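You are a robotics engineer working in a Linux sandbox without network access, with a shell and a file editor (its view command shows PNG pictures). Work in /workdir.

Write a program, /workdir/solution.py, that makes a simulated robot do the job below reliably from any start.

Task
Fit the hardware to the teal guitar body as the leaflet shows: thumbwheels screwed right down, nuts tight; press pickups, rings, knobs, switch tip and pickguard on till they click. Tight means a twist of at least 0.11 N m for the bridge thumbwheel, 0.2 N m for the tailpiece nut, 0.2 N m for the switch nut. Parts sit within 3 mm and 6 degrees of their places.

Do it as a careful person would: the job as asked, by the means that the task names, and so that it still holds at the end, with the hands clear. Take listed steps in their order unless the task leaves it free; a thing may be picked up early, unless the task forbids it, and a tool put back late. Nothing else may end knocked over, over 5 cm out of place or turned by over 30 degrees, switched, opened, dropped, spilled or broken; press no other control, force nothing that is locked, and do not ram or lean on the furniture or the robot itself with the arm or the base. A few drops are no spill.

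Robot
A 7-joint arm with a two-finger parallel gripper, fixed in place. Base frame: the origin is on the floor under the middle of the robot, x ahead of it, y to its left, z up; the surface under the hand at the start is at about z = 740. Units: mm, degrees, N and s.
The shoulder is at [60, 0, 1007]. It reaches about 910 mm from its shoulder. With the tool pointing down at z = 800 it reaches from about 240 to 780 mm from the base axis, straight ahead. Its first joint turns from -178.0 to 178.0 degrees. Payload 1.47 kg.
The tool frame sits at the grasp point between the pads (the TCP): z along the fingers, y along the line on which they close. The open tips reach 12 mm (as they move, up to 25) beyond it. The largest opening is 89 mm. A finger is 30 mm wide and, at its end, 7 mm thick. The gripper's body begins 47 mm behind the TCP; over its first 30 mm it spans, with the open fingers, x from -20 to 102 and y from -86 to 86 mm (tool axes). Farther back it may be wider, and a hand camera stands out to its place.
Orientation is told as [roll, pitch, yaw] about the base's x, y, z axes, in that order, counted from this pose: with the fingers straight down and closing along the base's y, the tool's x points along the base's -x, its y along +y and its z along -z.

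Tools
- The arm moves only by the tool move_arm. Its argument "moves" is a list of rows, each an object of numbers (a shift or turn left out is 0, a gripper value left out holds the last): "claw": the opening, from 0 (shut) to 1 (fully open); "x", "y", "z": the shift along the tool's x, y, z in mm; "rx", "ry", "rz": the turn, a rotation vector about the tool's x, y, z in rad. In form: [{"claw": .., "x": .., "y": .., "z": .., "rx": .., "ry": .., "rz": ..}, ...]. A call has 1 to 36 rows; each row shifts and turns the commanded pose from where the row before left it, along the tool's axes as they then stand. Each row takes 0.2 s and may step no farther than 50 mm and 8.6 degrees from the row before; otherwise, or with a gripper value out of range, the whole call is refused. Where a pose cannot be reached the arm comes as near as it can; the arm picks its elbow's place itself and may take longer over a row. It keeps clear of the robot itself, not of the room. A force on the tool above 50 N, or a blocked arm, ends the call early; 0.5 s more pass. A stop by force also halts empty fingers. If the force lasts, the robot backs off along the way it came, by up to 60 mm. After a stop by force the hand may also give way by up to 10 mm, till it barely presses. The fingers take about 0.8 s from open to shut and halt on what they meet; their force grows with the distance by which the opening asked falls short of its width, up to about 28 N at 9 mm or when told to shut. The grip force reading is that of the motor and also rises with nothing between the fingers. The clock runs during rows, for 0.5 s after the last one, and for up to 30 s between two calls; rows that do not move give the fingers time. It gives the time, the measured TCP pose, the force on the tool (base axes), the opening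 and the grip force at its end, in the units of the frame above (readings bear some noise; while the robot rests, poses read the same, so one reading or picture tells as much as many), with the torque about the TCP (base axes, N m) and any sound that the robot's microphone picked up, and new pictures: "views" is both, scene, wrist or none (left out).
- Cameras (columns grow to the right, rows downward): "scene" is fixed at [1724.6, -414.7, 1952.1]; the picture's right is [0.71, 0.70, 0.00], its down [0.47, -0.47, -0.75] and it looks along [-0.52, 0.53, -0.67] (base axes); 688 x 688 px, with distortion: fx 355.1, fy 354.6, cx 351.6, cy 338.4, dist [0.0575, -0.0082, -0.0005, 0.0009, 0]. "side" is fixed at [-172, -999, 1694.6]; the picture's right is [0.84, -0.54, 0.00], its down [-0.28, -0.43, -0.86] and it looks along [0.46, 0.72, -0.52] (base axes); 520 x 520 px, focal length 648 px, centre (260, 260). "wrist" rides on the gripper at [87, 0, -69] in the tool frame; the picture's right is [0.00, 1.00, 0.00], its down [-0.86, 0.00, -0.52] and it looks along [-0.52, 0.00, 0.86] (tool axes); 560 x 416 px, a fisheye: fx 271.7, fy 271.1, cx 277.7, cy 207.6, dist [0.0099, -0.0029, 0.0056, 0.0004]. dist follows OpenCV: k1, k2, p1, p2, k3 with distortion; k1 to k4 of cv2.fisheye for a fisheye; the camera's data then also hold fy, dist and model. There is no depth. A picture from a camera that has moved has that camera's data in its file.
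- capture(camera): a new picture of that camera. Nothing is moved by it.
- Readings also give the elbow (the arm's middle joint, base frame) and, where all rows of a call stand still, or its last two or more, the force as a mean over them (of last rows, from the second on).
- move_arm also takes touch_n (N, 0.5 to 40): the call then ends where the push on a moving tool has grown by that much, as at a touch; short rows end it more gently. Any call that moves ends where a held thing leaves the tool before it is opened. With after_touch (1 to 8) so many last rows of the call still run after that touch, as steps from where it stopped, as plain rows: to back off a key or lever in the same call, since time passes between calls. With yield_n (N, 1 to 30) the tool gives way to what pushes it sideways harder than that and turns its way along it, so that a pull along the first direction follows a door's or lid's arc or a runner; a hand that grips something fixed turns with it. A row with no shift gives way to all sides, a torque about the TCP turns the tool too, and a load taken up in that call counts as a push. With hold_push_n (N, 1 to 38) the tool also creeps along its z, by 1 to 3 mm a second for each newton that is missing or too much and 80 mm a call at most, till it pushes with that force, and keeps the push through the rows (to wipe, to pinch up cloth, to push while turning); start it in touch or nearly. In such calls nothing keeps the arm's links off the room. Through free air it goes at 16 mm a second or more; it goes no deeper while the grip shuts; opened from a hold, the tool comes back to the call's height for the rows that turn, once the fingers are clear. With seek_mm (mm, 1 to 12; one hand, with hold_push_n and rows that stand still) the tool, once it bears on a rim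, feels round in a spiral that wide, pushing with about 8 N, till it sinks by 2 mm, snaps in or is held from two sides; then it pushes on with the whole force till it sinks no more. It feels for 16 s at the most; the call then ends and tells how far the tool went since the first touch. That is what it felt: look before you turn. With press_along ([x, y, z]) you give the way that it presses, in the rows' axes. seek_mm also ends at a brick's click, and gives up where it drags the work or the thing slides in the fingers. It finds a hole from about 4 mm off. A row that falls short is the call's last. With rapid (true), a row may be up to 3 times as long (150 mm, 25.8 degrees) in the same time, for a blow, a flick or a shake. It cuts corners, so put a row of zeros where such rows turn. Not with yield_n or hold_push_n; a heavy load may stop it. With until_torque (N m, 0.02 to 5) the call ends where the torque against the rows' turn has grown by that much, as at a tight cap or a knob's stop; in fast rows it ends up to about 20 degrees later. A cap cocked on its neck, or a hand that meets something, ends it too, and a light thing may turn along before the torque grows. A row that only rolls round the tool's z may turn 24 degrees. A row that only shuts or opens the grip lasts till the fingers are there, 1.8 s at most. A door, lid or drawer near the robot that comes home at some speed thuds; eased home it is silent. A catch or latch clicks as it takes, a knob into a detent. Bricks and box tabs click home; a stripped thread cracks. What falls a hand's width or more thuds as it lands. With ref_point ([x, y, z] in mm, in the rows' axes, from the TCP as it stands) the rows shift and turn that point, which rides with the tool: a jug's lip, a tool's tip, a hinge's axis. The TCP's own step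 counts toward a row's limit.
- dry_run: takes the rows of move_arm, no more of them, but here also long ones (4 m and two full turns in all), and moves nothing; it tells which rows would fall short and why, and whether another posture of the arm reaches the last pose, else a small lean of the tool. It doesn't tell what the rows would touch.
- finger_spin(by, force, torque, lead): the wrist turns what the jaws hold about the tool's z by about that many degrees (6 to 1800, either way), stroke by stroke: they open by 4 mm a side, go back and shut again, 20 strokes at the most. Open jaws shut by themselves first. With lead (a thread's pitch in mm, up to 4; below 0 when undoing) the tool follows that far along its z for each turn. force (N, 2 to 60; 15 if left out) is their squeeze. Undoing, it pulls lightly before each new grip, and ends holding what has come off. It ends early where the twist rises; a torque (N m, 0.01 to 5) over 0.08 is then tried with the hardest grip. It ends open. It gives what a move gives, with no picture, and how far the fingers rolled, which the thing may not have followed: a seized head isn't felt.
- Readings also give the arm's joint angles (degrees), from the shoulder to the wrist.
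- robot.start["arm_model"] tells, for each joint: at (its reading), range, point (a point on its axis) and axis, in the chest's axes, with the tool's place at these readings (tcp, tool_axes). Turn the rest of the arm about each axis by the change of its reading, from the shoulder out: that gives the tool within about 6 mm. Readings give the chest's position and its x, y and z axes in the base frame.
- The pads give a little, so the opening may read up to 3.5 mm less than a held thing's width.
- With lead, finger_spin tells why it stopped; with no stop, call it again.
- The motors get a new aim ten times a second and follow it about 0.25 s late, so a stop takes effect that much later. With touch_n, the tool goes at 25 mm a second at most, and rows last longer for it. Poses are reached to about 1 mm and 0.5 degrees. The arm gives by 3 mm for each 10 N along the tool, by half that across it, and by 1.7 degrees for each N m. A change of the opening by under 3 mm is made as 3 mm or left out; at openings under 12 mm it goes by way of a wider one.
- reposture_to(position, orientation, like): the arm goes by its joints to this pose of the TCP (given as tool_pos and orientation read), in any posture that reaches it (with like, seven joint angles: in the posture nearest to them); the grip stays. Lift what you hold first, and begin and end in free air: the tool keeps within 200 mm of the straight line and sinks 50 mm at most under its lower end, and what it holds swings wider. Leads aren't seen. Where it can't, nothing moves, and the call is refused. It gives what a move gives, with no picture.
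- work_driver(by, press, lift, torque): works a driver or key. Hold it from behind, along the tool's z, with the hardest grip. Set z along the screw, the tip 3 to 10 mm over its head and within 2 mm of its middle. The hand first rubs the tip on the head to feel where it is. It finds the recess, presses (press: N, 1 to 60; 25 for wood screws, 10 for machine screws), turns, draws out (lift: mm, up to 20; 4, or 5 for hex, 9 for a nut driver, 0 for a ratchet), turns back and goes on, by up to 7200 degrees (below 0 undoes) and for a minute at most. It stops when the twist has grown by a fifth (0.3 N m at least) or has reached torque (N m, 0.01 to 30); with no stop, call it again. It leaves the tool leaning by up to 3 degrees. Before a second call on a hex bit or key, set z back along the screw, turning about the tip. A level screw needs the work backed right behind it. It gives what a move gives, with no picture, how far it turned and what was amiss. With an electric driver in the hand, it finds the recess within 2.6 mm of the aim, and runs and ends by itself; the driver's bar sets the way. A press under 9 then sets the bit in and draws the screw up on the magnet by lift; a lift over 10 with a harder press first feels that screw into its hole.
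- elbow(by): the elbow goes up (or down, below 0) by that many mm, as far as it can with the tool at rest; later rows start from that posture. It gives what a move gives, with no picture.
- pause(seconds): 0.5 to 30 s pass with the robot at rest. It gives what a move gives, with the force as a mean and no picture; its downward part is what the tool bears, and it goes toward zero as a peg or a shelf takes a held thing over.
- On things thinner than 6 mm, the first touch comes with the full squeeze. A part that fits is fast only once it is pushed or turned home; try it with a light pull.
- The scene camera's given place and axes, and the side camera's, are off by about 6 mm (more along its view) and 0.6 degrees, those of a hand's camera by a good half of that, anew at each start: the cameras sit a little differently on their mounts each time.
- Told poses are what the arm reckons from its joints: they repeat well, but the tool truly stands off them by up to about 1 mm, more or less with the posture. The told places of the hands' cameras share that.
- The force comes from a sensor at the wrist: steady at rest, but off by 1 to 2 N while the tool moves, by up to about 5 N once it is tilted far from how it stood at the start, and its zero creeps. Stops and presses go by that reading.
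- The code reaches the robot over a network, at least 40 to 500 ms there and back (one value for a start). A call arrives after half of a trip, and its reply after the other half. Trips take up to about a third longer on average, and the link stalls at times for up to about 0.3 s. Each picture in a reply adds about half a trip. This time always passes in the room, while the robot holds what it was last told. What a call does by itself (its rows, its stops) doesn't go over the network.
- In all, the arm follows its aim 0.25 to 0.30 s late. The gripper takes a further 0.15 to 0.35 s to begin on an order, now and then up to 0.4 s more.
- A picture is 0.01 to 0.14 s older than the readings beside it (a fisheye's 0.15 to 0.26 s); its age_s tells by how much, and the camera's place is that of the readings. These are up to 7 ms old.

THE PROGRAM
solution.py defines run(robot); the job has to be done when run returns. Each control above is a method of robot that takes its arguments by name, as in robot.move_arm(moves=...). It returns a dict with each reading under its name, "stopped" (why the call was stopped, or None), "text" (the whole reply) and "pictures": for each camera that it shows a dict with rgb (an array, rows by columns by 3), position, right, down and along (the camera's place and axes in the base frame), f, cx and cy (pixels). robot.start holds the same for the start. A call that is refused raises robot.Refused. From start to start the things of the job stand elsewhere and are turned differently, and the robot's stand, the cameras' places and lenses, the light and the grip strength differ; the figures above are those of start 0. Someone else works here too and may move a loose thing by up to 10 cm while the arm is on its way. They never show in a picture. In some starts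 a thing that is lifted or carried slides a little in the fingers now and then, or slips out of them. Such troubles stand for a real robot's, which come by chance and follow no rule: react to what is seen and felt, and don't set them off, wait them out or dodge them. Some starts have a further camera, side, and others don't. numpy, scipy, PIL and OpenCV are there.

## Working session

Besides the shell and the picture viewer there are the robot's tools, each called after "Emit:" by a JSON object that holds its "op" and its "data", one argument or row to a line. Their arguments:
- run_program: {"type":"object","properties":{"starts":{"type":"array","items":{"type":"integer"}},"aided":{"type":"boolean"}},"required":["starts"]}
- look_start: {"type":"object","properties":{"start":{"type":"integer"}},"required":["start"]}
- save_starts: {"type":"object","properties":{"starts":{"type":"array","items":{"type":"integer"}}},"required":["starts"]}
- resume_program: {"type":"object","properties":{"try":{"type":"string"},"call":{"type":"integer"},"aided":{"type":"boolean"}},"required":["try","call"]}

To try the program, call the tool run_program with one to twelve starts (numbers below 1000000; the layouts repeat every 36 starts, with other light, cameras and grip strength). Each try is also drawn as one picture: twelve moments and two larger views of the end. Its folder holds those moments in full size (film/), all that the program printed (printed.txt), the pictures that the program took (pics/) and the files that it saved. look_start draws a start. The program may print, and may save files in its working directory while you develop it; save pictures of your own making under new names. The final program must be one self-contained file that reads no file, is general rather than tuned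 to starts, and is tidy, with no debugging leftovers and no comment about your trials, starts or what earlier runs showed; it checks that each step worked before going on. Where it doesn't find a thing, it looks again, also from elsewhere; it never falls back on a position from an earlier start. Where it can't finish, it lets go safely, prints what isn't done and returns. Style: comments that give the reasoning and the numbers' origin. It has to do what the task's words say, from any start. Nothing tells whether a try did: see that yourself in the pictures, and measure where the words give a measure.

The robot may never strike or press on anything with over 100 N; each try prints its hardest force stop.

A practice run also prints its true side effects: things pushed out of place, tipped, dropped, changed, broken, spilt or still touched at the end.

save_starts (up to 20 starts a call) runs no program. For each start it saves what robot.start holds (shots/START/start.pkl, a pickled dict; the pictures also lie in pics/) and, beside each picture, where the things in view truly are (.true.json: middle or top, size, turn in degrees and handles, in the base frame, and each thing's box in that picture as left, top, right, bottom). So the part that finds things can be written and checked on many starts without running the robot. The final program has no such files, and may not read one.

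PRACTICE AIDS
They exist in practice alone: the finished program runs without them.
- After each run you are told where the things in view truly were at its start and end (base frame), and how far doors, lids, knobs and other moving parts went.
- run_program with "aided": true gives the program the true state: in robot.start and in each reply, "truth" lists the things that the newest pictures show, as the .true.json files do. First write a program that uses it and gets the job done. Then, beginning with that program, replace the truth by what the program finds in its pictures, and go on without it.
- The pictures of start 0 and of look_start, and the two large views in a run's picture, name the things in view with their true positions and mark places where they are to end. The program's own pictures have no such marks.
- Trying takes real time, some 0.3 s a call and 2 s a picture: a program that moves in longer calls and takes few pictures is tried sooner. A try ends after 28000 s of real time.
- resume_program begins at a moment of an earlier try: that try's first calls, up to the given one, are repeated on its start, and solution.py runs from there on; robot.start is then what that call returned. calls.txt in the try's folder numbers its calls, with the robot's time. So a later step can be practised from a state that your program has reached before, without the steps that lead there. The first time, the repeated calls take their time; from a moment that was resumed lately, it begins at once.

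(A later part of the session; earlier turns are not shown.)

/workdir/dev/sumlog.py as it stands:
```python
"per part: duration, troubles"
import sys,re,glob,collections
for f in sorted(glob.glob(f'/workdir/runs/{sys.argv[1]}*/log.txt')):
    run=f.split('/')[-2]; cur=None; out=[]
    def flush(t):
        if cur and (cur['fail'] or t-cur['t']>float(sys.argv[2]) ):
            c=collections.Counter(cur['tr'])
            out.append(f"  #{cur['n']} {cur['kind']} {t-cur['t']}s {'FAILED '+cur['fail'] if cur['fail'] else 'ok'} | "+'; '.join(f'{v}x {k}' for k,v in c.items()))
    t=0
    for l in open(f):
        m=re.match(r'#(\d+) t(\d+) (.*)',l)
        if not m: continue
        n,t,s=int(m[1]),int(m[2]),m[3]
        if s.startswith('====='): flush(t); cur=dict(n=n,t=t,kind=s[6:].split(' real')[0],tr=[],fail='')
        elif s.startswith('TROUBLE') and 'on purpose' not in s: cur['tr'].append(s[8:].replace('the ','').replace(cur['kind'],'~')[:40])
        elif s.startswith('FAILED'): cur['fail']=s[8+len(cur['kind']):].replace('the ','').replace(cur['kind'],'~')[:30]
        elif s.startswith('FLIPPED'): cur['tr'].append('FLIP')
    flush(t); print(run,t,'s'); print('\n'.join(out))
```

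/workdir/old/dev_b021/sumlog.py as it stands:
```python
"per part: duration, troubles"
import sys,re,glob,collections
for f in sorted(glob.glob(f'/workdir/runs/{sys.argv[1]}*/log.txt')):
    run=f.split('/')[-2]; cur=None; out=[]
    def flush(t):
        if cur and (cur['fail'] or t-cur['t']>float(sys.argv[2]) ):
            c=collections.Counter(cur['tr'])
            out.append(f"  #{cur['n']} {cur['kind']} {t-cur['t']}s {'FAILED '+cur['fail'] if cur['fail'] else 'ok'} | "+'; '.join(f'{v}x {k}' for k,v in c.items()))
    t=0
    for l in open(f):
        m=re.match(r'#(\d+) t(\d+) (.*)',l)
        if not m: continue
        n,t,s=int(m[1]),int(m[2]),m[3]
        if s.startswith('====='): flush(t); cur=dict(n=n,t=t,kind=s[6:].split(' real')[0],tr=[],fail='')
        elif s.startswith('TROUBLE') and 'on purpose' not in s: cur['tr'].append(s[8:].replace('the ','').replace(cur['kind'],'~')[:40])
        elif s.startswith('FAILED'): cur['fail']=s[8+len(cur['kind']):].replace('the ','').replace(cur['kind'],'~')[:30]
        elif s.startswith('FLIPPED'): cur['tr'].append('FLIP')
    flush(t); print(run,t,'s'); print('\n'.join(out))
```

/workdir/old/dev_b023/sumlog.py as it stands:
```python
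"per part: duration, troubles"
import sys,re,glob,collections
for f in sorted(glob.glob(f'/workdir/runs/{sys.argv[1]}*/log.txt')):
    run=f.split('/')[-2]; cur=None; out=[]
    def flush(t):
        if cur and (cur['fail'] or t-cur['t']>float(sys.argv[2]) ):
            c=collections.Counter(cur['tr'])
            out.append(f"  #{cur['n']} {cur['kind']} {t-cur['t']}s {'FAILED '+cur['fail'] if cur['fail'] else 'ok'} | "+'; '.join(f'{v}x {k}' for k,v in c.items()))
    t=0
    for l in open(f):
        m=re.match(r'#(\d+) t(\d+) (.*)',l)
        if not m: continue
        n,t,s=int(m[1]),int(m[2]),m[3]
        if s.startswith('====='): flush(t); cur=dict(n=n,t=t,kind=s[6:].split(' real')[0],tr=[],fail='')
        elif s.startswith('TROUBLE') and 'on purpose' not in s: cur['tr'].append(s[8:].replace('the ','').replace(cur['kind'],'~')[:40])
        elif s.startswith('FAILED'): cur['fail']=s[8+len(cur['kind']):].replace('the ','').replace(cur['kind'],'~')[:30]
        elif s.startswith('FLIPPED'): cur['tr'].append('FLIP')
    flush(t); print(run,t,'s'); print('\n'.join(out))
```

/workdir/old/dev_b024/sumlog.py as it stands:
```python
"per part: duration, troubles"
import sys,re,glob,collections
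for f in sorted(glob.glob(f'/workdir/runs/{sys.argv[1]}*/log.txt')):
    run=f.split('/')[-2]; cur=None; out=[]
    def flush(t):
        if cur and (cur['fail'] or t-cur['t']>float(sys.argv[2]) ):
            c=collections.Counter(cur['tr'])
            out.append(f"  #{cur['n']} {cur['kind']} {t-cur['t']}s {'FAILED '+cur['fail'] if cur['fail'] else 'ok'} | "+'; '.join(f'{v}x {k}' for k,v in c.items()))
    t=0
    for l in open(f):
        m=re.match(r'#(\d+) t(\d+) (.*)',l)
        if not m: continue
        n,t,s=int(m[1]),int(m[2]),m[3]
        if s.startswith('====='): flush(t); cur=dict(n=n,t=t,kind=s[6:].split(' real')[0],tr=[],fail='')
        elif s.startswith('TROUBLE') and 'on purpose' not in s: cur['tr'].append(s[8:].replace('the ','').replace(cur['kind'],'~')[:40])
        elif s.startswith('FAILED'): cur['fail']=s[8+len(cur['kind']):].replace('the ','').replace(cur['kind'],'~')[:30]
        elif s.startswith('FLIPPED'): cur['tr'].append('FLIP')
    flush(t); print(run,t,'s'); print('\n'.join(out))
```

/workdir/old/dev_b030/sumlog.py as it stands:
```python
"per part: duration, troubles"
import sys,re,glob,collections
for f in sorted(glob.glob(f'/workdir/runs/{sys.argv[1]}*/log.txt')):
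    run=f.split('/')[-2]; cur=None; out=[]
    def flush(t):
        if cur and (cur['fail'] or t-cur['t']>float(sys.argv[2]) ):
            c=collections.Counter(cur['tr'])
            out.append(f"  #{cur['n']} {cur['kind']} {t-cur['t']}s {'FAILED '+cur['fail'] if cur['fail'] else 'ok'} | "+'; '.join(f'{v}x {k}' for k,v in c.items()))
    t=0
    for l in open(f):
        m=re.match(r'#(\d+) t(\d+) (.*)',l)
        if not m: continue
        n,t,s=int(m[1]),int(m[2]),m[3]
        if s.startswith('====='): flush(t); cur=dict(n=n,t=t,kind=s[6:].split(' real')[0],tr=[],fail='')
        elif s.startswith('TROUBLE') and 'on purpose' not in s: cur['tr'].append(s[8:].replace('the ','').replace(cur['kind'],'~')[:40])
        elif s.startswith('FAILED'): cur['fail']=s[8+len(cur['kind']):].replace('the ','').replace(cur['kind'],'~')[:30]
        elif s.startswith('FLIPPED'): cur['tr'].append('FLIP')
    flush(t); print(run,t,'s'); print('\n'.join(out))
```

Emit:
{"op": "run_program", "data": {
  "starts": [1032,1033,1034,1035,1036,1001,1038,1039,1040,1005,1006,1007],
  "aided": true
}}

```text
start 1032: the program ran to its end; ended at 2446 s after 1144 calls; force stops 0; side effects: none; picture: runs/030_start1032/film.png
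truly, at the start (base frame, mm): guitar body middle [609.0, 23.0, 777.0], turned -90.0 degrees; guitar bridge middle [633.0, 405.0, 755.0], turned 0.0 degrees; tailpiece middle [670.0, 330.0, 756.0], turned 0.0 degrees; control plate middle [718.0, 365.0, 757.0], turned -90.0 degrees; bridge thumbwheel middle [509.0, 468.0, 750.0], turned 8.0 degrees; bridge thumbwheel middle [485.0, 365.0, 752.0], turned -90.0 degrees; tailpiece nut middle [586.0, 455.0, 754.0], turned -109.0 degrees; tailpiece nut middle [596.0, 292.0, 755.0], turned -170.0 degrees; neck pickup middle [470.0, -399.0, 761.0], turned 50.0 degrees; middle pickup middle [537.0, -238.0, 757.0], turned 102.0 degrees; bridge pickup middle [422.0, -275.0, 753.0], turned -6.0 degrees; pickup ring middle [612.0, -280.0, 752.0], turned -90.0 degrees; pickup ring middle [612.0, -370.0, 752.0], turned -90.0 degrees; switch nut middle [460.0, 258.0, 749.0], turned -172.0 degrees; switch tip middle [564.0, 252.0, 746.0], turned -60.0 degrees; dome knob middle [427.0, 389.0, 749.0], turned 104.0 degrees
truly, at the end (base frame, mm): guitar body middle [609.0, 23.0, 777.0], turned -90.0 degrees; guitar bridge middle [615.0, 99.0, 802.0], turned -90.0 degrees; tailpiece middle [614.0, 148.0, 795.0], turned -90.0 degrees; control plate middle [520.0, 74.0, 785.0], turned -91.0 degrees; bridge thumbwheel middle [577.0, 99.0, 791.0], turned -148.0 degrees; bridge thumbwheel middle [651.0, 99.0, 791.0], turned -136.0 degrees; tailpiece nut middle [655.0, 149.0, 800.0], turned 153.0 degrees; tailpiece nut middle [573.0, 149.0, 800.0], turned 135.0 degrees; neck pickup middle [614.0, -63.0, 786.0], turned 90.0 degrees; middle pickup middle [614.0, -6.0, 786.0], turned 90.0 degrees; bridge pickup middle [614.0, 51.0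, 786.0], turned 90.0 degrees; pickup ring middle [614.0, 51.0, 789.0], turned -89.0 degrees; pickup ring middle [614.0, -63.0, 789.0], turned 90.0 degrees; switch nut middle [520.0, 11.0, 791.0], turned -156.0 degrees; switch tip middle [520.0, 11.0, 812.0], turned 131.0 degrees; dome knob middle [520.0, 143.0, 800.0], turned 51.0 degrees

start 1033: the program ran to its end; ended at 2302 s after 1054 calls; force stops 0; side effects: none; picture: runs/030_start1033/film.png
truly, at the start (base frame, mm): guitar body middle [609.0, 23.0, 777.0], turned -90.0 degrees; guitar bridge middle [633.0, 405.0, 755.0], turned 0.0 degrees; tailpiece middle [670.0, 330.0, 756.0], turned 0.0 degrees; control plate middle [718.0, 365.0, 757.0], turned -90.0 degrees; bridge thumbwheel middle [506.0, 459.0, 752.0], turned -59.0 degrees; bridge thumbwheel middle [485.0, 365.0, 752.0], turned -90.0 degrees; tailpiece nut middle [585.0, 463.0, 754.0], turned -141.0 degrees; tailpiece nut middle [591.0, 365.0, 754.0], turned -90.0 degrees; neck pickup middle [438.0, -396.0, 759.0], turned 51.0 degrees; middle pickup middle [509.0, -293.0, 757.0], turned -156.0 degrees; bridge pickup middle [429.0, -212.0, 753.0], turned 170.0 degrees; pickup ring middle [608.0, -233.0, 752.0], turned 160.0 degrees; pickup ring middle [561.0, -374.0, 752.0], turned -70.0 degrees; switch nut middle [497.0, 247.0, 744.0], turned -22.0 degrees; switch tip middle [602.0, 272.0, 754.0], turned 56.0 degrees; dome knob middle [358.0, 438.0, 749.0], turned -82.0 degrees
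truly, at the end (base frame, mm): guitar body middle [609.0, 23.0, 777.0], turned -90.0 degrees; guitar bridge middle [615.0, 98.0, 802.0], turned -90.0 degrees; tailpiece middle [613.0, 148.0, 795.0], turned -90.0 degrees; control plate middle [520.0, 75.0, 785.0], turned -91.0 degrees; bridge thumbwheel middle [651.0, 99.0, 791.0], turned -52.0 degrees; bridge thumbwheel middle [577.0, 99.0, 791.0], turned -144.0 degrees; tailpiece nut middle [655.0, 149.0, 800.0], turned -138.0 degrees; tailpiece nut middle [573.0, 149.0, 800.0], turned -118.0 degrees; neck pickup middle [614.0, -63.0, 785.0], turned 90.0 degrees; middle pickup middle [614.0, -6.0, 786.0], turned 90.0 degrees; bridge pickup middle [614.0, 51.0, 786.0], turned -90.0 degrees; pickup ring middle [614.0, -63.0, 789.0], turned -90.0 degrees; pickup ring middle [614.0, 51.0, 789.0], turned 91.0 degrees; switch nut middle [520.0, 11.0, 791.0], turned 27.0 degrees; switch tip middle [520.0, 11.0, 811.0], turned 72.0 degrees; dome knob middle [520.0, 63.0, 800.0], turned -134.0 degrees

start 1034: the program ran to its end; ended at 1170 s after 501 calls; force stops 0; side effects: guitar lock0 on the floor; picture: runs/030_start1034/film.png
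truly, at the start (base frame, mm): guitar body middle [611.0, 11.0, 777.0], turned -89.0 degrees; guitar bridge middle [609.0, 438.0, 755.0], turned -27.0 degrees; tailpiece middle [683.0, 325.0, 756.0], turned -1.0 degrees; control plate middle [732.0, 359.0, 757.0], turned -91.0 degrees; bridge thumbwheel middle [446.0, 466.0, 744.0], turned -9.0 degrees; bridge thumbwheel middle [499.0, 362.0, 752.0], turned -91.0 degrees; tailpiece nut middle [509.0, 473.0, 748.0], turned -104.0 degrees; tailpiece nut middle [605.0, 361.0, 754.0], turned -91.0 degrees; neck pickup middle [316.0, -278.0, 753.0], turned -156.0 degrees; middle pickup middle [499.0, -269.0, 757.0], turned 147.0 degrees; bridge pickup middle [512.0, -315.0, 761.0], turned -90.0 degrees; pickup ring middle [612.0, -280.0, 752.0], turned -90.0 degrees; pickup ring middle [612.0, -370.0, 752.0], turned -90.0 degrees; switch nut middle [435.0, 284.0, 744.0], turned 150.0 degrees; switch tip middle [589.0, 271.0, 754.0], turned -90.0 degrees; dome knob middle [440.0, 389.0, 749.0], turned 71.0 degrees
truly, at the end (base frame, mm): guitar body middle [611.0, 10.0, 777.0], turned -89.0 degrees; guitar bridge middle [616.0, 86.0, 802.0], turned -90.0 degrees; tailpiece middle [614.0, 135.0, 795.0], turned 91.0 degrees; control plate middle [732.0, 359.0, 757.0], turned -91.0 degrees; bridge thumbwheel middle [652.0, 87.0, 791.0], turned -11.0 degrees; bridge thumbwheel middle [578.0, 86.0, 791.0], turned 65.0 degrees; tailpiece nut middle [1118.0, 488.0, 16.0], turned 1.0 degrees; tailpiece nut middle [573.0, 136.0, 800.0], turned 158.0 degrees; neck pickup middle [316.0, -278.0, 753.0], turned -156.0 degrees; middle pickup middle [499.0, -269.0, 757.0], turned 147.0 degrees; bridge pickup middle [512.0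, -315.0, 761.0], turned -90.0 degrees; pickup ring middle [612.0, -280.0, 752.0], turned -90.0 degrees; pickup ring middle [612.0, -370.0, 752.0], turned -90.0 degrees; switch nut middle [435.0, 284.0, 744.0], turned 150.0 degrees; switch tip middle [589.0, 271.0, 754.0], turned -89.0 degrees; dome knob middle [440.0, 389.0, 749.0], turned 71.0 degrees

start 1035: the program ran to its end; ended at 3658 s after 1614 calls; force stops 0; side effects: none; picture: runs/030_start1035/film.png
truly, at the start (base frame, mm): guitar body middle [609.0, -27.0, 777.0], turned -90.0 degrees; guitar bridge middle [628.0, 361.0, 755.0], turned -2.0 degrees; tailpiece middle [663.0, 285.0, 756.0], turned -2.0 degrees; control plate middle [712.0, 318.0, 757.0], turned -92.0 degrees; bridge thumbwheel middle [502.0, 415.0, 752.0], turned 2.0 degrees; bridge thumbwheel middle [479.0, 326.0, 752.0], turned -92.0 degrees; tailpiece nut middle [571.0, 396.0, 754.0], turned 38.0 degrees; tailpiece nut middle [592.0, 307.0, 754.0], turned 177.0 degrees; neck pickup middle [470.0, -446.0, 761.0], turned -120.0 degrees; middle pickup middle [515.0, -362.0, 757.0], turned -145.0 degrees; bridge pickup middle [417.0, -298.0, 753.0], turned -114.0 degrees; pickup ring middle [597.0, -307.0, 752.0], turned 89.0 degrees; pickup ring middle [612.0, -420.0, 752.0], turned -90.0 degrees; switch nut middle [503.0, 229.0, 752.0], turned -132.0 degrees; switch tip middle [660.0, 369.0, 754.0], turned 96.0 degrees; dome knob middle [392.0, 410.0, 749.0], turned -56.0 degrees
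truly, at the end (base frame, mm): guitar body middle [609.0, -28.0, 777.0], turned -90.0 degrees; guitar bridge middle [613.0, 48.0, 802.0], turned 90.0 degrees; tailpiece middle [613.0, 97.0, 795.0], turned -90.0 degrees; control plate middle [520.0, 23.0, 785.0], turned -90.0 degrees; bridge thumbwheel middle [577.0, 48.0, 791.0], turned 105.0 degrees; bridge thumbwheel middle [651.0, 48.0, 791.0], turned 156.0 degrees; tailpiece nut middle [655.0, 98.0, 800.0], turned -12.0 degrees; tailpiece nut middle [573.0, 98.0, 800.0], turned -48.0 degrees; neck pickup middle [614.0, -114.0, 786.0], turned -90.0 degrees; middle pickup middle [614.0, -57.0, 786.0], turned 90.0 degrees; bridge pickup middle [614.0, 0.0, 786.0], turned -90.0 degrees; pickup ring middle [614.0, 0.0, 789.0], turned 90.0 degrees; pickup ring middle [614.0, -114.0, 789.0], turned 89.0 degrees; switch nut middle [520.0, -40.0, 791.0], turned 171.0 degrees; switch tip middle [520.0, -40.0, 812.0], turned -73.0 degrees; dome knob middle [520.0, 52.0, 800.0], turned 147.0 degrees

start 1036: the program ran to its end; ended at 2302 s after 1021 calls; force stops 0; side effects: none; picture: runs/030_start1036/film.png
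truly, at the start (base frame, mm): guitar body middle [609.0, 23.0, 777.0], turned -90.0 degrees; guitar bridge middle [638.0, 399.0, 755.0], turned 1.0 degrees; tailpiece middle [676.0, 325.0, 756.0], turned 1.0 degrees; control plate middle [724.0, 361.0, 757.0], turned -89.0 degrees; bridge thumbwheel middle [490.0, 419.0, 752.0], turned -89.0 degrees; bridge thumbwheel middle [491.0, 357.0, 752.0], turned -89.0 degrees; tailpiece nut middle [597.0, 454.0, 754.0], turned -103.0 degrees; tailpiece nut middle [600.0, 325.0, 754.0], turned 4.0 degrees; neck pickup middle [367.0, -421.0, 753.0], turned 9.0 degrees; middle pickup middle [456.0, -212.0, 753.0], turned 109.0 degrees; bridge pickup middle [428.0, -325.0, 753.0], turned -179.0 degrees; pickup ring middle [575.0, -275.0, 752.0], turned -176.0 degrees; pickup ring middle [612.0, -358.0, 752.0], turned 93.0 degrees; switch nut middle [516.0, 271.0, 752.0], turned -4.0 degrees; switch tip middle [546.0, 478.0, 746.0], turned -157.0 degrees; dome knob middle [333.0, 422.0, 749.0], turned 9.0 degrees
truly, at the end (base frame, mm): guitar body middle [607.0, 23.0, 777.0], turned -90.0 degrees; guitar bridge middle [613.0, 99.0, 802.0], turned 90.0 degrees; tailpiece middle [611.0, 148.0, 795.0], turned -90.0 degrees; control plate middle [519.0, 74.0, 785.0], turned -90.0 degrees; bridge thumbwheel middle [575.0, 99.0, 791.0], turned -85.0 degrees; bridge thumbwheel middle [649.0, 98.0, 791.0], turned -140.0 degrees; tailpiece nut middle [654.0, 148.0, 800.0], turned -51.0 degrees; tailpiece nut middle [572.0, 149.0, 800.0], turned -124.0 degrees; neck pickup middle [612.0, -63.0, 786.0], turned 90.0 degrees; middle pickup middle [612.0, -6.0, 786.0], turned -90.0 degrees; bridge pickup middle [612.0, 51.0, 786.0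], turned -90.0 degrees; pickup ring middle [612.0, 51.0, 789.0], turned 89.0 degrees; pickup ring middle [612.0, -63.0, 789.0], turned -91.0 degrees; switch nut middle [518.0, 11.0, 791.0], turned -5.0 degrees; switch tip middle [518.0, 11.0, 811.0], turned 71.0 degrees; dome knob middle [518.0, 103.0, 800.0], turned -146.0 degrees

start 1001: the program ran to its end; ended at 2844 s after 1350 calls; force stops 0; side effects: none; picture: runs/030_start1001/film.png
truly, at the start (base frame, mm): guitar body middle [609.0, 73.0, 777.0], turned -90.0 degrees; guitar bridge middle [574.0, 291.0, 747.0], turned 103.0 degrees; tailpiece middle [670.0, 380.0, 756.0], turned 0.0 degrees; control plate middle [718.0, 415.0, 757.0], turned -90.0 degrees; bridge thumbwheel middle [474.0, 459.0, 752.0], turned -65.0 degrees; bridge thumbwheel middle [485.0, 415.0, 752.0], turned -90.0 degrees; tailpiece nut middle [582.0, 524.0, 748.0], turned -54.0 degrees; tailpiece nut middle [591.0, 415.0, 754.0], turned -90.0 degrees; neck pickup middle [486.0, -350.0, 761.0], turned -151.0 degrees; middle pickup middle [421.0, -158.0, 749.0], turned 155.0 degrees; bridge pickup middle [521.0, -232.0, 761.0], turned 91.0 degrees; pickup ring middle [612.0, -230.0, 752.0], turned -90.0 degrees; pickup ring middle [612.0, -320.0, 752.0], turned -90.0 degrees; switch nut middle [451.0, 311.0, 749.0], turned 63.0 degrees; switch tip middle [602.0, 467.0, 754.0], turned -34.0 degrees; dome knob middle [417.0, 493.0, 749.0], turned 28.0 degrees
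truly, at the end (base frame, mm): guitar body middle [609.0, 73.0, 777.0], turned -90.0 degrees; guitar bridge middle [614.0, 149.0, 802.0], turned 90.0 degrees; tailpiece middle [613.0, 198.0, 795.0], turned 90.0 degrees; control plate middle [520.0, 124.0, 785.0], turned -91.0 degrees; bridge thumbwheel middle [651.0, 149.0, 791.0], turned -66.0 degrees; bridge thumbwheel middle [577.0, 149.0, 791.0], turned -143.0 degrees; tailpiece nut middle [655.0, 199.0, 800.0], turned 78.0 degrees; tailpiece nut middle [573.0, 199.0, 800.0], turned 108.0 degrees; neck pickup middle [614.0, -13.0, 786.0], turned -90.0 degrees; middle pickup middle [614.0, 44.0, 786.0], turned -90.0 degrees; bridge pickup middle [614.0, 101.0, 786.0], turned -90.0 degrees; pickup ring middle [614.0, 101.0, 789.0], turned -90.0 degrees; pickup ring middle [614.0, -13.0, 789.0], turned 90.0 degrees; switch nut middle [520.0, 61.0, 791.0], turned 113.0 degrees; switch tip middle [520.0, 61.0, 812.0], turned 76.0 degrees; dome knob middle [520.0, 193.0, 800.0], turned -23.0 degrees

start 1038: the program ran to its end; ended at 2590 s after 1229 calls; force stops 0; side effects: none; picture: runs/030_start1038/film.png
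truly, at the start (base frame, mm): guitar body middle [609.0, 23.0, 777.0], turned -90.0 degrees; guitar bridge middle [633.0, 405.0, 755.0], turned 0.0 degrees; tailpiece middle [670.0, 330.0, 756.0], turned 0.0 degrees; control plate middle [718.0, 365.0, 757.0], turned -90.0 degrees; bridge thumbwheel middle [485.0, 427.0, 752.0], turned -90.0 degrees; bridge thumbwheel middle [485.0, 365.0, 752.0], turned -90.0 degrees; tailpiece nut middle [583.0, 472.0, 750.0], turned -176.0 degrees; tailpiece nut middle [591.0, 365.0, 754.0], turned -90.0 degrees; neck pickup middle [481.0, -389.0, 761.0], turned 78.0 degrees; middle pickup middle [425.0, -322.0, 753.0], turned -180.0 degrees; bridge pickup middle [512.0, -315.0, 761.0], turned -90.0 degrees; pickup ring middle [610.0, -236.0, 752.0], turned 97.0 degrees; pickup ring middle [612.0, -370.0, 752.0], turned -90.0 degrees; switch nut middle [470.0, 290.0, 752.0], turned -10.0 degrees; switch tip middle [613.0, 254.0, 746.0], turned -160.0 degrees; dome knob middle [390.0, 420.0, 749.0], turned 47.0 degrees
truly, at the end (base frame, mm): guitar body middle [608.0, 22.0, 777.0], turned -90.0 degrees; guitar bridge middle [614.0, 97.0, 802.0], turned 90.0 degrees; tailpiece middle [611.0, 147.0, 795.0], turned -90.0 degrees; control plate middle [519.0, 73.0, 785.0], turned -91.0 degrees; bridge thumbwheel middle [650.0, 98.0, 791.0], turned -28.0 degrees; bridge thumbwheel middle [576.0, 98.0, 791.0], turned 102.0 degrees; tailpiece nut middle [653.0, 148.0, 800.0], turned -97.0 degrees; tailpiece nut middle [571.0, 148.0, 800.0], turned -93.0 degrees; neck pickup middle [613.0, -64.0, 786.0], turned 90.0 degrees; middle pickup middle [613.0, -7.0, 786.0], turned 90.0 degrees; bridge pickup middle [612.0, 50.0,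 785.0], turned -90.0 degrees; pickup ring middle [613.0, -64.0, 789.0], turned -90.0 degrees; pickup ring middle [613.0, 50.0, 789.0], turned -89.0 degrees; switch nut middle [519.0, 10.0, 791.0], turned -13.0 degrees; switch tip middle [519.0, 10.0, 811.0], turned 84.0 degrees; dome knob middle [519.0, 102.0, 800.0], turned 102.0 degrees

start 1039: the program ran to its end; ended at 2720 s after 1305 calls; force stops 0; side effects: none; picture: runs/030_start1039/film.png
truly, at the start (base frame, mm): guitar body middle [609.0, 73.0, 777.0], turned -90.0 degrees; guitar bridge middle [633.0, 455.0, 755.0], turned 0.0 degrees; tailpiece middle [670.0, 380.0, 756.0], turned 0.0 degrees; control plate middle [718.0, 415.0, 757.0], turned -90.0 degrees; bridge thumbwheel middle [515.0, 509.0, 752.0], turned 34.0 degrees; bridge thumbwheel middle [485.0, 415.0, 752.0], turned -90.0 degrees; tailpiece nut middle [586.0, 509.0, 754.0], turned -131.0 degrees; tailpiece nut middle [591.0, 415.0, 754.0], turned -90.0 degrees; neck pickup middle [345.0, -376.0, 753.0], turned 122.0 degrees; middle pickup middle [428.0, -189.0, 749.0], turned -150.0 degrees; bridge pickup middle [505.0, -215.0, 761.0], turned 76.0 degrees; pickup ring middle [612.0, -230.0, 752.0], turned -90.0 degrees; pickup ring middle [612.0, -320.0, 752.0], turned -90.0 degrees; switch nut middle [477.0, 309.0, 750.0], turned -105.0 degrees; switch tip middle [673.0, 465.0, 754.0], turned 10.0 degrees; dome knob middle [398.0, 520.0, 749.0], turned 60.0 degrees
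truly, at the end (base frame, mm): guitar body middle [608.0, 73.0, 777.0], turned -90.0 degrees; guitar bridge middle [613.0, 149.0, 802.0], turned -90.0 degrees; tailpiece middle [612.0, 198.0, 795.0], turned 90.0 degrees; control plate middle [519.0, 124.0, 785.0], turned -91.0 degrees; bridge thumbwheel middle [576.0, 149.0, 791.0], turned -15.0 degrees; bridge thumbwheel middle [650.0, 149.0, 791.0], turned -84.0 degrees; tailpiece nut middle [654.0, 199.0, 800.0], turned -95.0 degrees; tailpiece nut middle [572.0, 199.0, 800.0], turned 151.0 degrees; neck pickup middle [613.0, -13.0, 786.0], turned -90.0 degrees; middle pickup middle [613.0, 44.0, 786.0], turned 90.0 degrees; bridge pickup middle [613.0, 101.0, 786.0], turned 90.0 degrees; pickup ring middle [613.0, 101.0, 789.0], turned 90.0 degrees; pickup ring middle [613.0, -13.0, 789.0], turned 90.0 degrees; switch nut middle [519.0, 61.0, 791.0], turned -106.0 degrees; switch tip middle [519.0, 60.0, 812.0], turned 65.0 degrees; dome knob middle [519.0, 153.0, 800.0], turned 9.0 degrees

start 1040: the program ran to its end; ended at 2663 s after 1065 calls; force stops 0; side effects: none; picture: runs/030_start1040/film.png
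truly, at the start (base frame, mm): guitar body middle [609.0, 23.0, 777.0], turned -90.0 degrees; guitar bridge middle [633.0, 405.0, 755.0], turned 0.0 degrees; tailpiece middle [670.0, 330.0, 756.0], turned 0.0 degrees; control plate middle [718.0, 365.0, 757.0], turned -90.0 degrees; bridge thumbwheel middle [485.0, 427.0, 752.0], turned -90.0 degrees; bridge thumbwheel middle [479.0, 379.0, 752.0], turned 148.0 degrees; tailpiece nut middle [579.0, 430.0, 754.0], turned -5.0 degrees; tailpiece nut middle [603.0, 307.0, 755.0], turned -147.0 degrees; neck pickup middle [481.0, -398.0, 761.0], turned 29.0 degrees; middle pickup middle [425.0, -249.0, 753.0], turned -171.0 degrees; bridge pickup middle [515.0, -306.0, 761.0], turned -139.0 degrees; pickup ring middle [601.0, -253.0, 752.0], turned -10.0 degrees; pickup ring middle [612.0, -370.0, 752.0], turned -90.0 degrees; switch nut middle [507.0, 256.0, 749.0], turned 72.0 degrees; switch tip middle [544.0, 249.0, 746.0], turned -81.0 degrees; dome knob middle [393.0, 423.0, 749.0], turned 97.0 degrees
truly, at the end (base frame, mm): guitar body middle [607.0, 20.0, 777.0], turned -90.0 degrees; guitar bridge middle [613.0, 97.0, 802.0], turned 90.0 degrees; tailpiece middle [613.0, 145.0, 795.0], turned -90.0 degrees; control plate middle [518.0, 71.0, 785.0], turned -91.0 degrees; bridge thumbwheel middle [575.0, 96.0, 791.0], turned -97.0 degrees; bridge thumbwheel middle [649.0, 96.0, 791.0], turned 154.0 degrees; tailpiece nut middle [653.0, 146.0, 800.0], turned 49.0 degrees; tailpiece nut middle [571.0, 146.0, 800.0], turned 141.0 degrees; neck pickup middle [612.0, -66.0, 786.0], turned 90.0 degrees; middle pickup middle [612.0, -9.0, 786.0], turned 91.0 degrees; bridge pickup middle [612.0, 48.0, 785.0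], turned -90.0 degrees; pickup ring middle [612.0, 48.0, 789.0], turned 90.0 degrees; pickup ring middle [612.0, -66.0, 789.0], turned 89.0 degrees; switch nut middle [518.0, 8.0, 791.0], turned 13.0 degrees; switch tip middle [518.0, 8.0, 812.0], turned -170.0 degrees; dome knob middle [518.0, 100.0, 800.0], turned -106.0 degrees

start 1005: the program ran to its end; ended at 2724 s after 1148 calls; force stops 0; side effects: none; picture: runs/030_start1005/film.png
truly, at the start (base frame, mm): guitar body middle [609.0, -77.0, 777.0], turned -90.0 degrees; guitar bridge middle [633.0, 305.0, 755.0], turned 0.0 degrees; tailpiece middle [663.0, 203.0, 756.0], turned 180.0 degrees; control plate middle [718.0, 265.0, 757.0], turned -90.0 degrees; bridge thumbwheel middle [485.0, 327.0, 752.0], turned -90.0 degrees; bridge thumbwheel middle [485.0, 265.0, 752.0], turned -90.0 degrees; tailpiece nut middle [653.0, 375.0, 748.0], turned 0.0 degrees; tailpiece nut middle [591.0, 265.0, 754.0], turned -90.0 degrees; neck pickup middle [473.0, -476.0, 761.0], turned 109.0 degrees; middle pickup middle [429.0, -350.0, 749.0], turned 36.0 degrees; bridge pickup middle [512.0, -415.0, 761.0], turned -90.0 degrees; pickup ring middle [612.0, -349.0, 752.0], turned -62.0 degrees; pickup ring middle [612.0, -470.0, 752.0], turned -90.0 degrees; switch nut middle [449.0, 208.0, 749.0], turned -2.0 degrees; switch tip middle [574.0, 222.0, 754.0], turned -55.0 degrees; dome knob middle [478.0, 380.0, 751.0], turned 177.0 degrees
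truly, at the end (base frame, mm): guitar body middle [608.0, -78.0, 777.0], turned -90.0 degrees; guitar bridge middle [614.0, -2.0, 802.0], turned 90.0 degrees; tailpiece middle [613.0, 47.0, 795.0], turned -90.0 degrees; control plate middle [520.0, -25.0, 785.0], turned -90.0 degrees; bridge thumbwheel middle [576.0, -2.0, 791.0], turned -38.0 degrees; bridge thumbwheel middle [650.0, -2.0, 791.0], turned 117.0 degrees; tailpiece nut middle [654.0, 48.0, 800.0], turned 35.0 degrees; tailpiece nut middle [572.0, 48.0, 800.0], turned -151.0 degrees; neck pickup middle [614.0, -164.0, 785.0], turned 90.0 degrees; middle pickup middle [613.0, -107.0, 786.0], turned 90.0 degrees; bridge pickup middle [613.0, -50.0, 786.0], turned -90.0 degrees; pickup ring middle [613.0, -50.0, 789.0], turned 90.0 degrees; pickup ring middle [613.0, -164.0, 789.0], turned 90.0 degrees; switch nut middle [519.0, -90.0, 791.0], turned 105.0 degrees; switch tip middle [519.0, -90.0, 811.0], turned 74.0 degrees; dome knob middle [519.0, -38.0, 800.0], turned 34.0 degrees

start 1006: the program ran to its end; ended at 4067 s after 1771 calls; force stops 0; side effects: none; picture: runs/030_start1006/film.png
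truly, at the start (base frame, mm): guitar body middle [605.0, -44.0, 777.0], turned -90.0 degrees; guitar bridge middle [642.0, 348.0, 755.0], turned -2.0 degrees; tailpiece middle [677.0, 272.0, 756.0], turned -2.0 degrees; control plate middle [726.0, 306.0, 757.0], turned -92.0 degrees; bridge thumbwheel middle [495.0, 375.0, 752.0], turned -92.0 degrees; bridge thumbwheel middle [493.0, 313.0, 752.0], turned -92.0 degrees; tailpiece nut middle [601.0, 372.0, 754.0], turned -92.0 degrees; tailpiece nut middle [599.0, 310.0, 754.0], turned -92.0 degrees; neck pickup middle [363.0, -400.0, 753.0], turned 151.0 degrees; middle pickup middle [512.0, -305.0, 761.0], turned -90.0 degrees; bridge pickup middle [512.0, -365.0, 761.0], turned -90.0 degrees; pickup ring middle [612.0, -330.0, 752.0], turned -90.0 degrees; pickup ring middle [612.0, -420.0, 752.0], turned -90.0 degrees; switch nut middle [469.0, 210.0, 750.0], turned -111.0 degrees; switch tip middle [578.0, 181.0, 746.0], turned -41.0 degrees; dome knob middle [450.0, 422.0, 749.0], turned -137.0 degrees
truly, at the end (base frame, mm): guitar body middle [605.0, -44.0, 777.0], turned -90.0 degrees; guitar bridge middle [611.0, 32.0, 802.0], turned -90.0 degrees; tailpiece middle [609.0, 81.0, 795.0], turned 90.0 degrees; control plate middle [726.0, 306.0, 757.0], turned -92.0 degrees; bridge thumbwheel middle [573.0, 32.0, 791.0], turned -94.0 degrees; bridge thumbwheel middle [647.0, 32.0, 791.0], turned 102.0 degrees; tailpiece nut middle [651.0, 82.0, 800.0], turned 170.0 degrees; tailpiece nut middle [569.0, 82.0, 800.0], turned -48.0 degrees; neck pickup middle [609.0, -130.0, 786.0], turned -90.0 degrees; middle pickup middle [609.0, -73.0, 786.0], turned 90.0 degrees; bridge pickup middle [610.0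, -16.0, 786.0], turned -90.0 degrees; pickup ring middle [351.0, -293.0, 748.0], turned 30.0 degrees; pickup ring middle [325.0, -290.0, 765.0], turned 5.0 degrees; switch nut middle [469.0, 210.0, 750.0], turned -111.0 degrees; switch tip middle [578.0, 181.0, 746.0], turned -41.0 degrees; dome knob middle [450.0, 422.0, 749.0], turned -137.0 degrees

start 1007: the program ran to its end; ended at 1755 s after 736 calls; force stops 0; side effects: none; picture: runs/030_start1007/film.png
truly, at the start (base frame, mm): guitar body middle [659.0, 23.0, 777.0], turned -90.0 degrees; guitar bridge middle [683.0, 405.0, 755.0], turned 0.0 degrees; tailpiece middle [700.0, 292.0, 756.0], turned 4.0 degrees; control plate middle [768.0, 365.0, 757.0], turned -90.0 degrees; bridge thumbwheel middle [533.0, 449.0, 752.0], turned -100.0 degrees; bridge thumbwheel middle [535.0, 365.0, 752.0], turned -90.0 degrees; tailpiece nut middle [635.0, 478.0, 746.0], turned -177.0 degrees; tailpiece nut middle [630.0, 362.0, 754.0], turned -42.0 degrees; neck pickup middle [523.0, -399.0, 761.0], turned 91.0 degrees; middle pickup middle [549.0, -302.0, 757.0], turned -143.0 degrees; bridge pickup middle [471.0, -309.0, 753.0], turned -11.0 degrees; pickup ring middle [662.0, -280.0, 752.0], turned -90.0 degrees; pickup ring middle [662.0, -370.0, 752.0], turned -90.0 degrees; switch nut middle [503.0, 323.0, 750.0], turned -34.0 degrees; switch tip middle [641.0, 277.0, 754.0], turned -150.0 degrees; dome knob middle [472.0, 458.0, 749.0], turned -157.0 degrees
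truly, at the end (base frame, mm): guitar body middle [659.0, 23.0, 777.0], turned -90.0 degrees; guitar bridge middle [664.0, 99.0, 802.0], turned -90.0 degrees; tailpiece middle [662.0, 148.0, 795.0], turned -90.0 degrees; control plate middle [768.0, 365.0, 757.0], turned -90.0 degrees; bridge thumbwheel middle [626.0, 99.0, 791.0], turned 66.0 degrees; tailpiece nut middle [704.0, 149.0, 800.0], turned 134.0 degrees; tailpiece nut middle [622.0, 149.0, 800.0], turned 105.0 degrees; neck pickup middle [523.0, -399.0, 761.0], turned 91.0 degrees; middle pickup middle [549.0, -302.0, 757.0], turned -143.0 degrees; bridge pickup middle [471.0, -309.0, 753.0], turned -11.0 degrees; pickup ring middle [662.0, -280.0, 752.0], turned -90.0 degrees; pickup ring middle [662.0, -370.0, 752.0], turned -90.0 degrees; switch nut middle [503.0, 323.0, 750.0], turned -34.0 degrees; switch tip middle [641.0, 277.0, 754.0], turned -150.0 degrees; dome knob middle [472.0, 458.0, 749.0], turned -157.0 degrees; dome knob middle [408.0, 360.0, 749.0], turned -79.0 degrees
```

```bash
cd /workdir; python dev/sumlog.py 030 330
```

```text
030_start1001 2844 s
  #403 tailpiece nut 542s ok | 1x fingers don't get round ~; 1x ~ can't be taken as it lies
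030_start1005 2723 s

030_start1006 4067 s
  #622 ring 2420s ok | 2x part slipped out of fingers; 1x ~ doesn't go on; 9x hand met something on its way down; 2x ~ doesn't come to stand upright; 1x ~ can't be taken as it lies
030_start1007 1755 s
  #188 bridge 397s ok | 1x ~ can't be taken as it lies
030_start1032 2446 s

030_start1033 2302 s

030_start1034 1170 s
  #288 tailpiece nut 366s ok | 1x part slipped out of fingers
030_start1035 3658 s
  #10 thumbwheel 364s ok | 1x part slipped out of fingers
  #169 thumbwheel 1107s ok | 1x fingers didn't close on ~'s sides; 1x ~ doesn't get tight
030_start1036 2302 s

030_start1038 2590 s

030_start1039 2720 s
  #375 tailpiece nut 447s ok | 1x part slipped out of fingers
030_start1040 2662 s
```

```bash
cd /workdir; cat dev/lg.sh; W=220 dev/lg.sh 030_start1034 285 510
```

```text
#!/bin/bash
# lg.sh run from to : compact log between call numbers
awk -v a=${2:-0} -v b=${3:-99999} '/^#/{n=substr($1,2)+0} n>=a&&n<=b' /workdir/runs/$1/log.txt | grep -vE '^    |trying again| spin |follow \(-?0\.. -?0\.. .* 0\.[5-9]' | sed 's/-0\.0 /0 /g; s/ 0\.0 / 0 /g' | cut -c1-${W:-210}
#286 t769 straddle [-0.2 0.3 0.9] 827.40
#287 t803 finger_spin p=[573.1 136.4 828.4] F=[-0.2 -0.5 -0.9] w=37.6 fingers rolled: 93.0 | strokes: 5 | stopped: the twist at the wrist rose to the torque asked for
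#288 t804 ===== tailpiece nut real 1774 cpu 75 MB 286
#297 t815 close tailpiece nut (509.2 472.7 742.2 -8.2 -0.1 -0.2) 0.64 0.91 known 0.64 0.89
#297 t815 plan tailpiece nut 0.93 8.19 8 (509.5 475.4 771.9 180.0 12.5 82.1) (355.5 4.8 769.5 -180.0 -5.0 -83.9)
#303 t826 still (0.1 -0.6 -0.2 -4.2 -0.3 0.0) 0.73
#307 t832 down 0.91 7.67 [0.1 -0.5 -0.8]
#308 t833 gripped 24.80
#310 t837 move_arm p=[508.7 475.2 866.7] F=[-0.2 -0.4 -0.9] w=0.0 stopped in row 2: the held thing left the tool
#310 t837 TROUBLE the part slipped out of the fingers
#311 t839 reposture_to p=[469.6 -266.7 960.5] F=[-0.4 -0.2 -0.8] w=0.0 heard: thud
#352 t884 survey 
#352 t884 truth tailpiece nut [1118, 488, 16] tilt 90; [573, 136, 800] tilt 0
#359 t920 close tailpiece nut (343.6 -252.4 772.7 44.8 -10.0 -56.6) 0.17 0.23 known 0.17 0.23
#359 t920   MISMATCH [573, 136, 800] tilt 0 None
#401 t969 survey 
#401 t969 truth tailpiece nut [1118, 488, 16] tilt 90; [573, 136, 800] tilt 0
#408 t1006 close tailpiece nut (768.2 111.1 810.0 114.6 -0.9 -94.9) 0.32 0.55 known 0.30 0.35
#408 t1006   MISMATCH [573, 136, 800] tilt 0 None
#450 t1055 survey 
#450 t1055 truth tailpiece nut [1118, 488, 16] tilt 90; [573, 136, 800] tilt 0
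#457 t1090 close tailpiece nut (602.2 128.4 775.9 42.1 -3.7 162.7) 0.30 0.65 known 0.31 0.34
#457 t1090   MISMATCH [573, 136, 800] tilt 0 None
#499 t1137 survey 
#499 t1137 truth tailpiece nut [1118, 488, 16] tilt 90; [573, 136, 800] tilt 0
Stopped: no loose tailpiece nut is found.
Not fitted: tailpiece nut, bridge pickup, middle pickup, neck pickup, ring, ring, control plate, switch nut, knob, knob, knob, switch tip, pickguard.
#501 t1170 ===== end real 2293 cpu 188 MB 297
```

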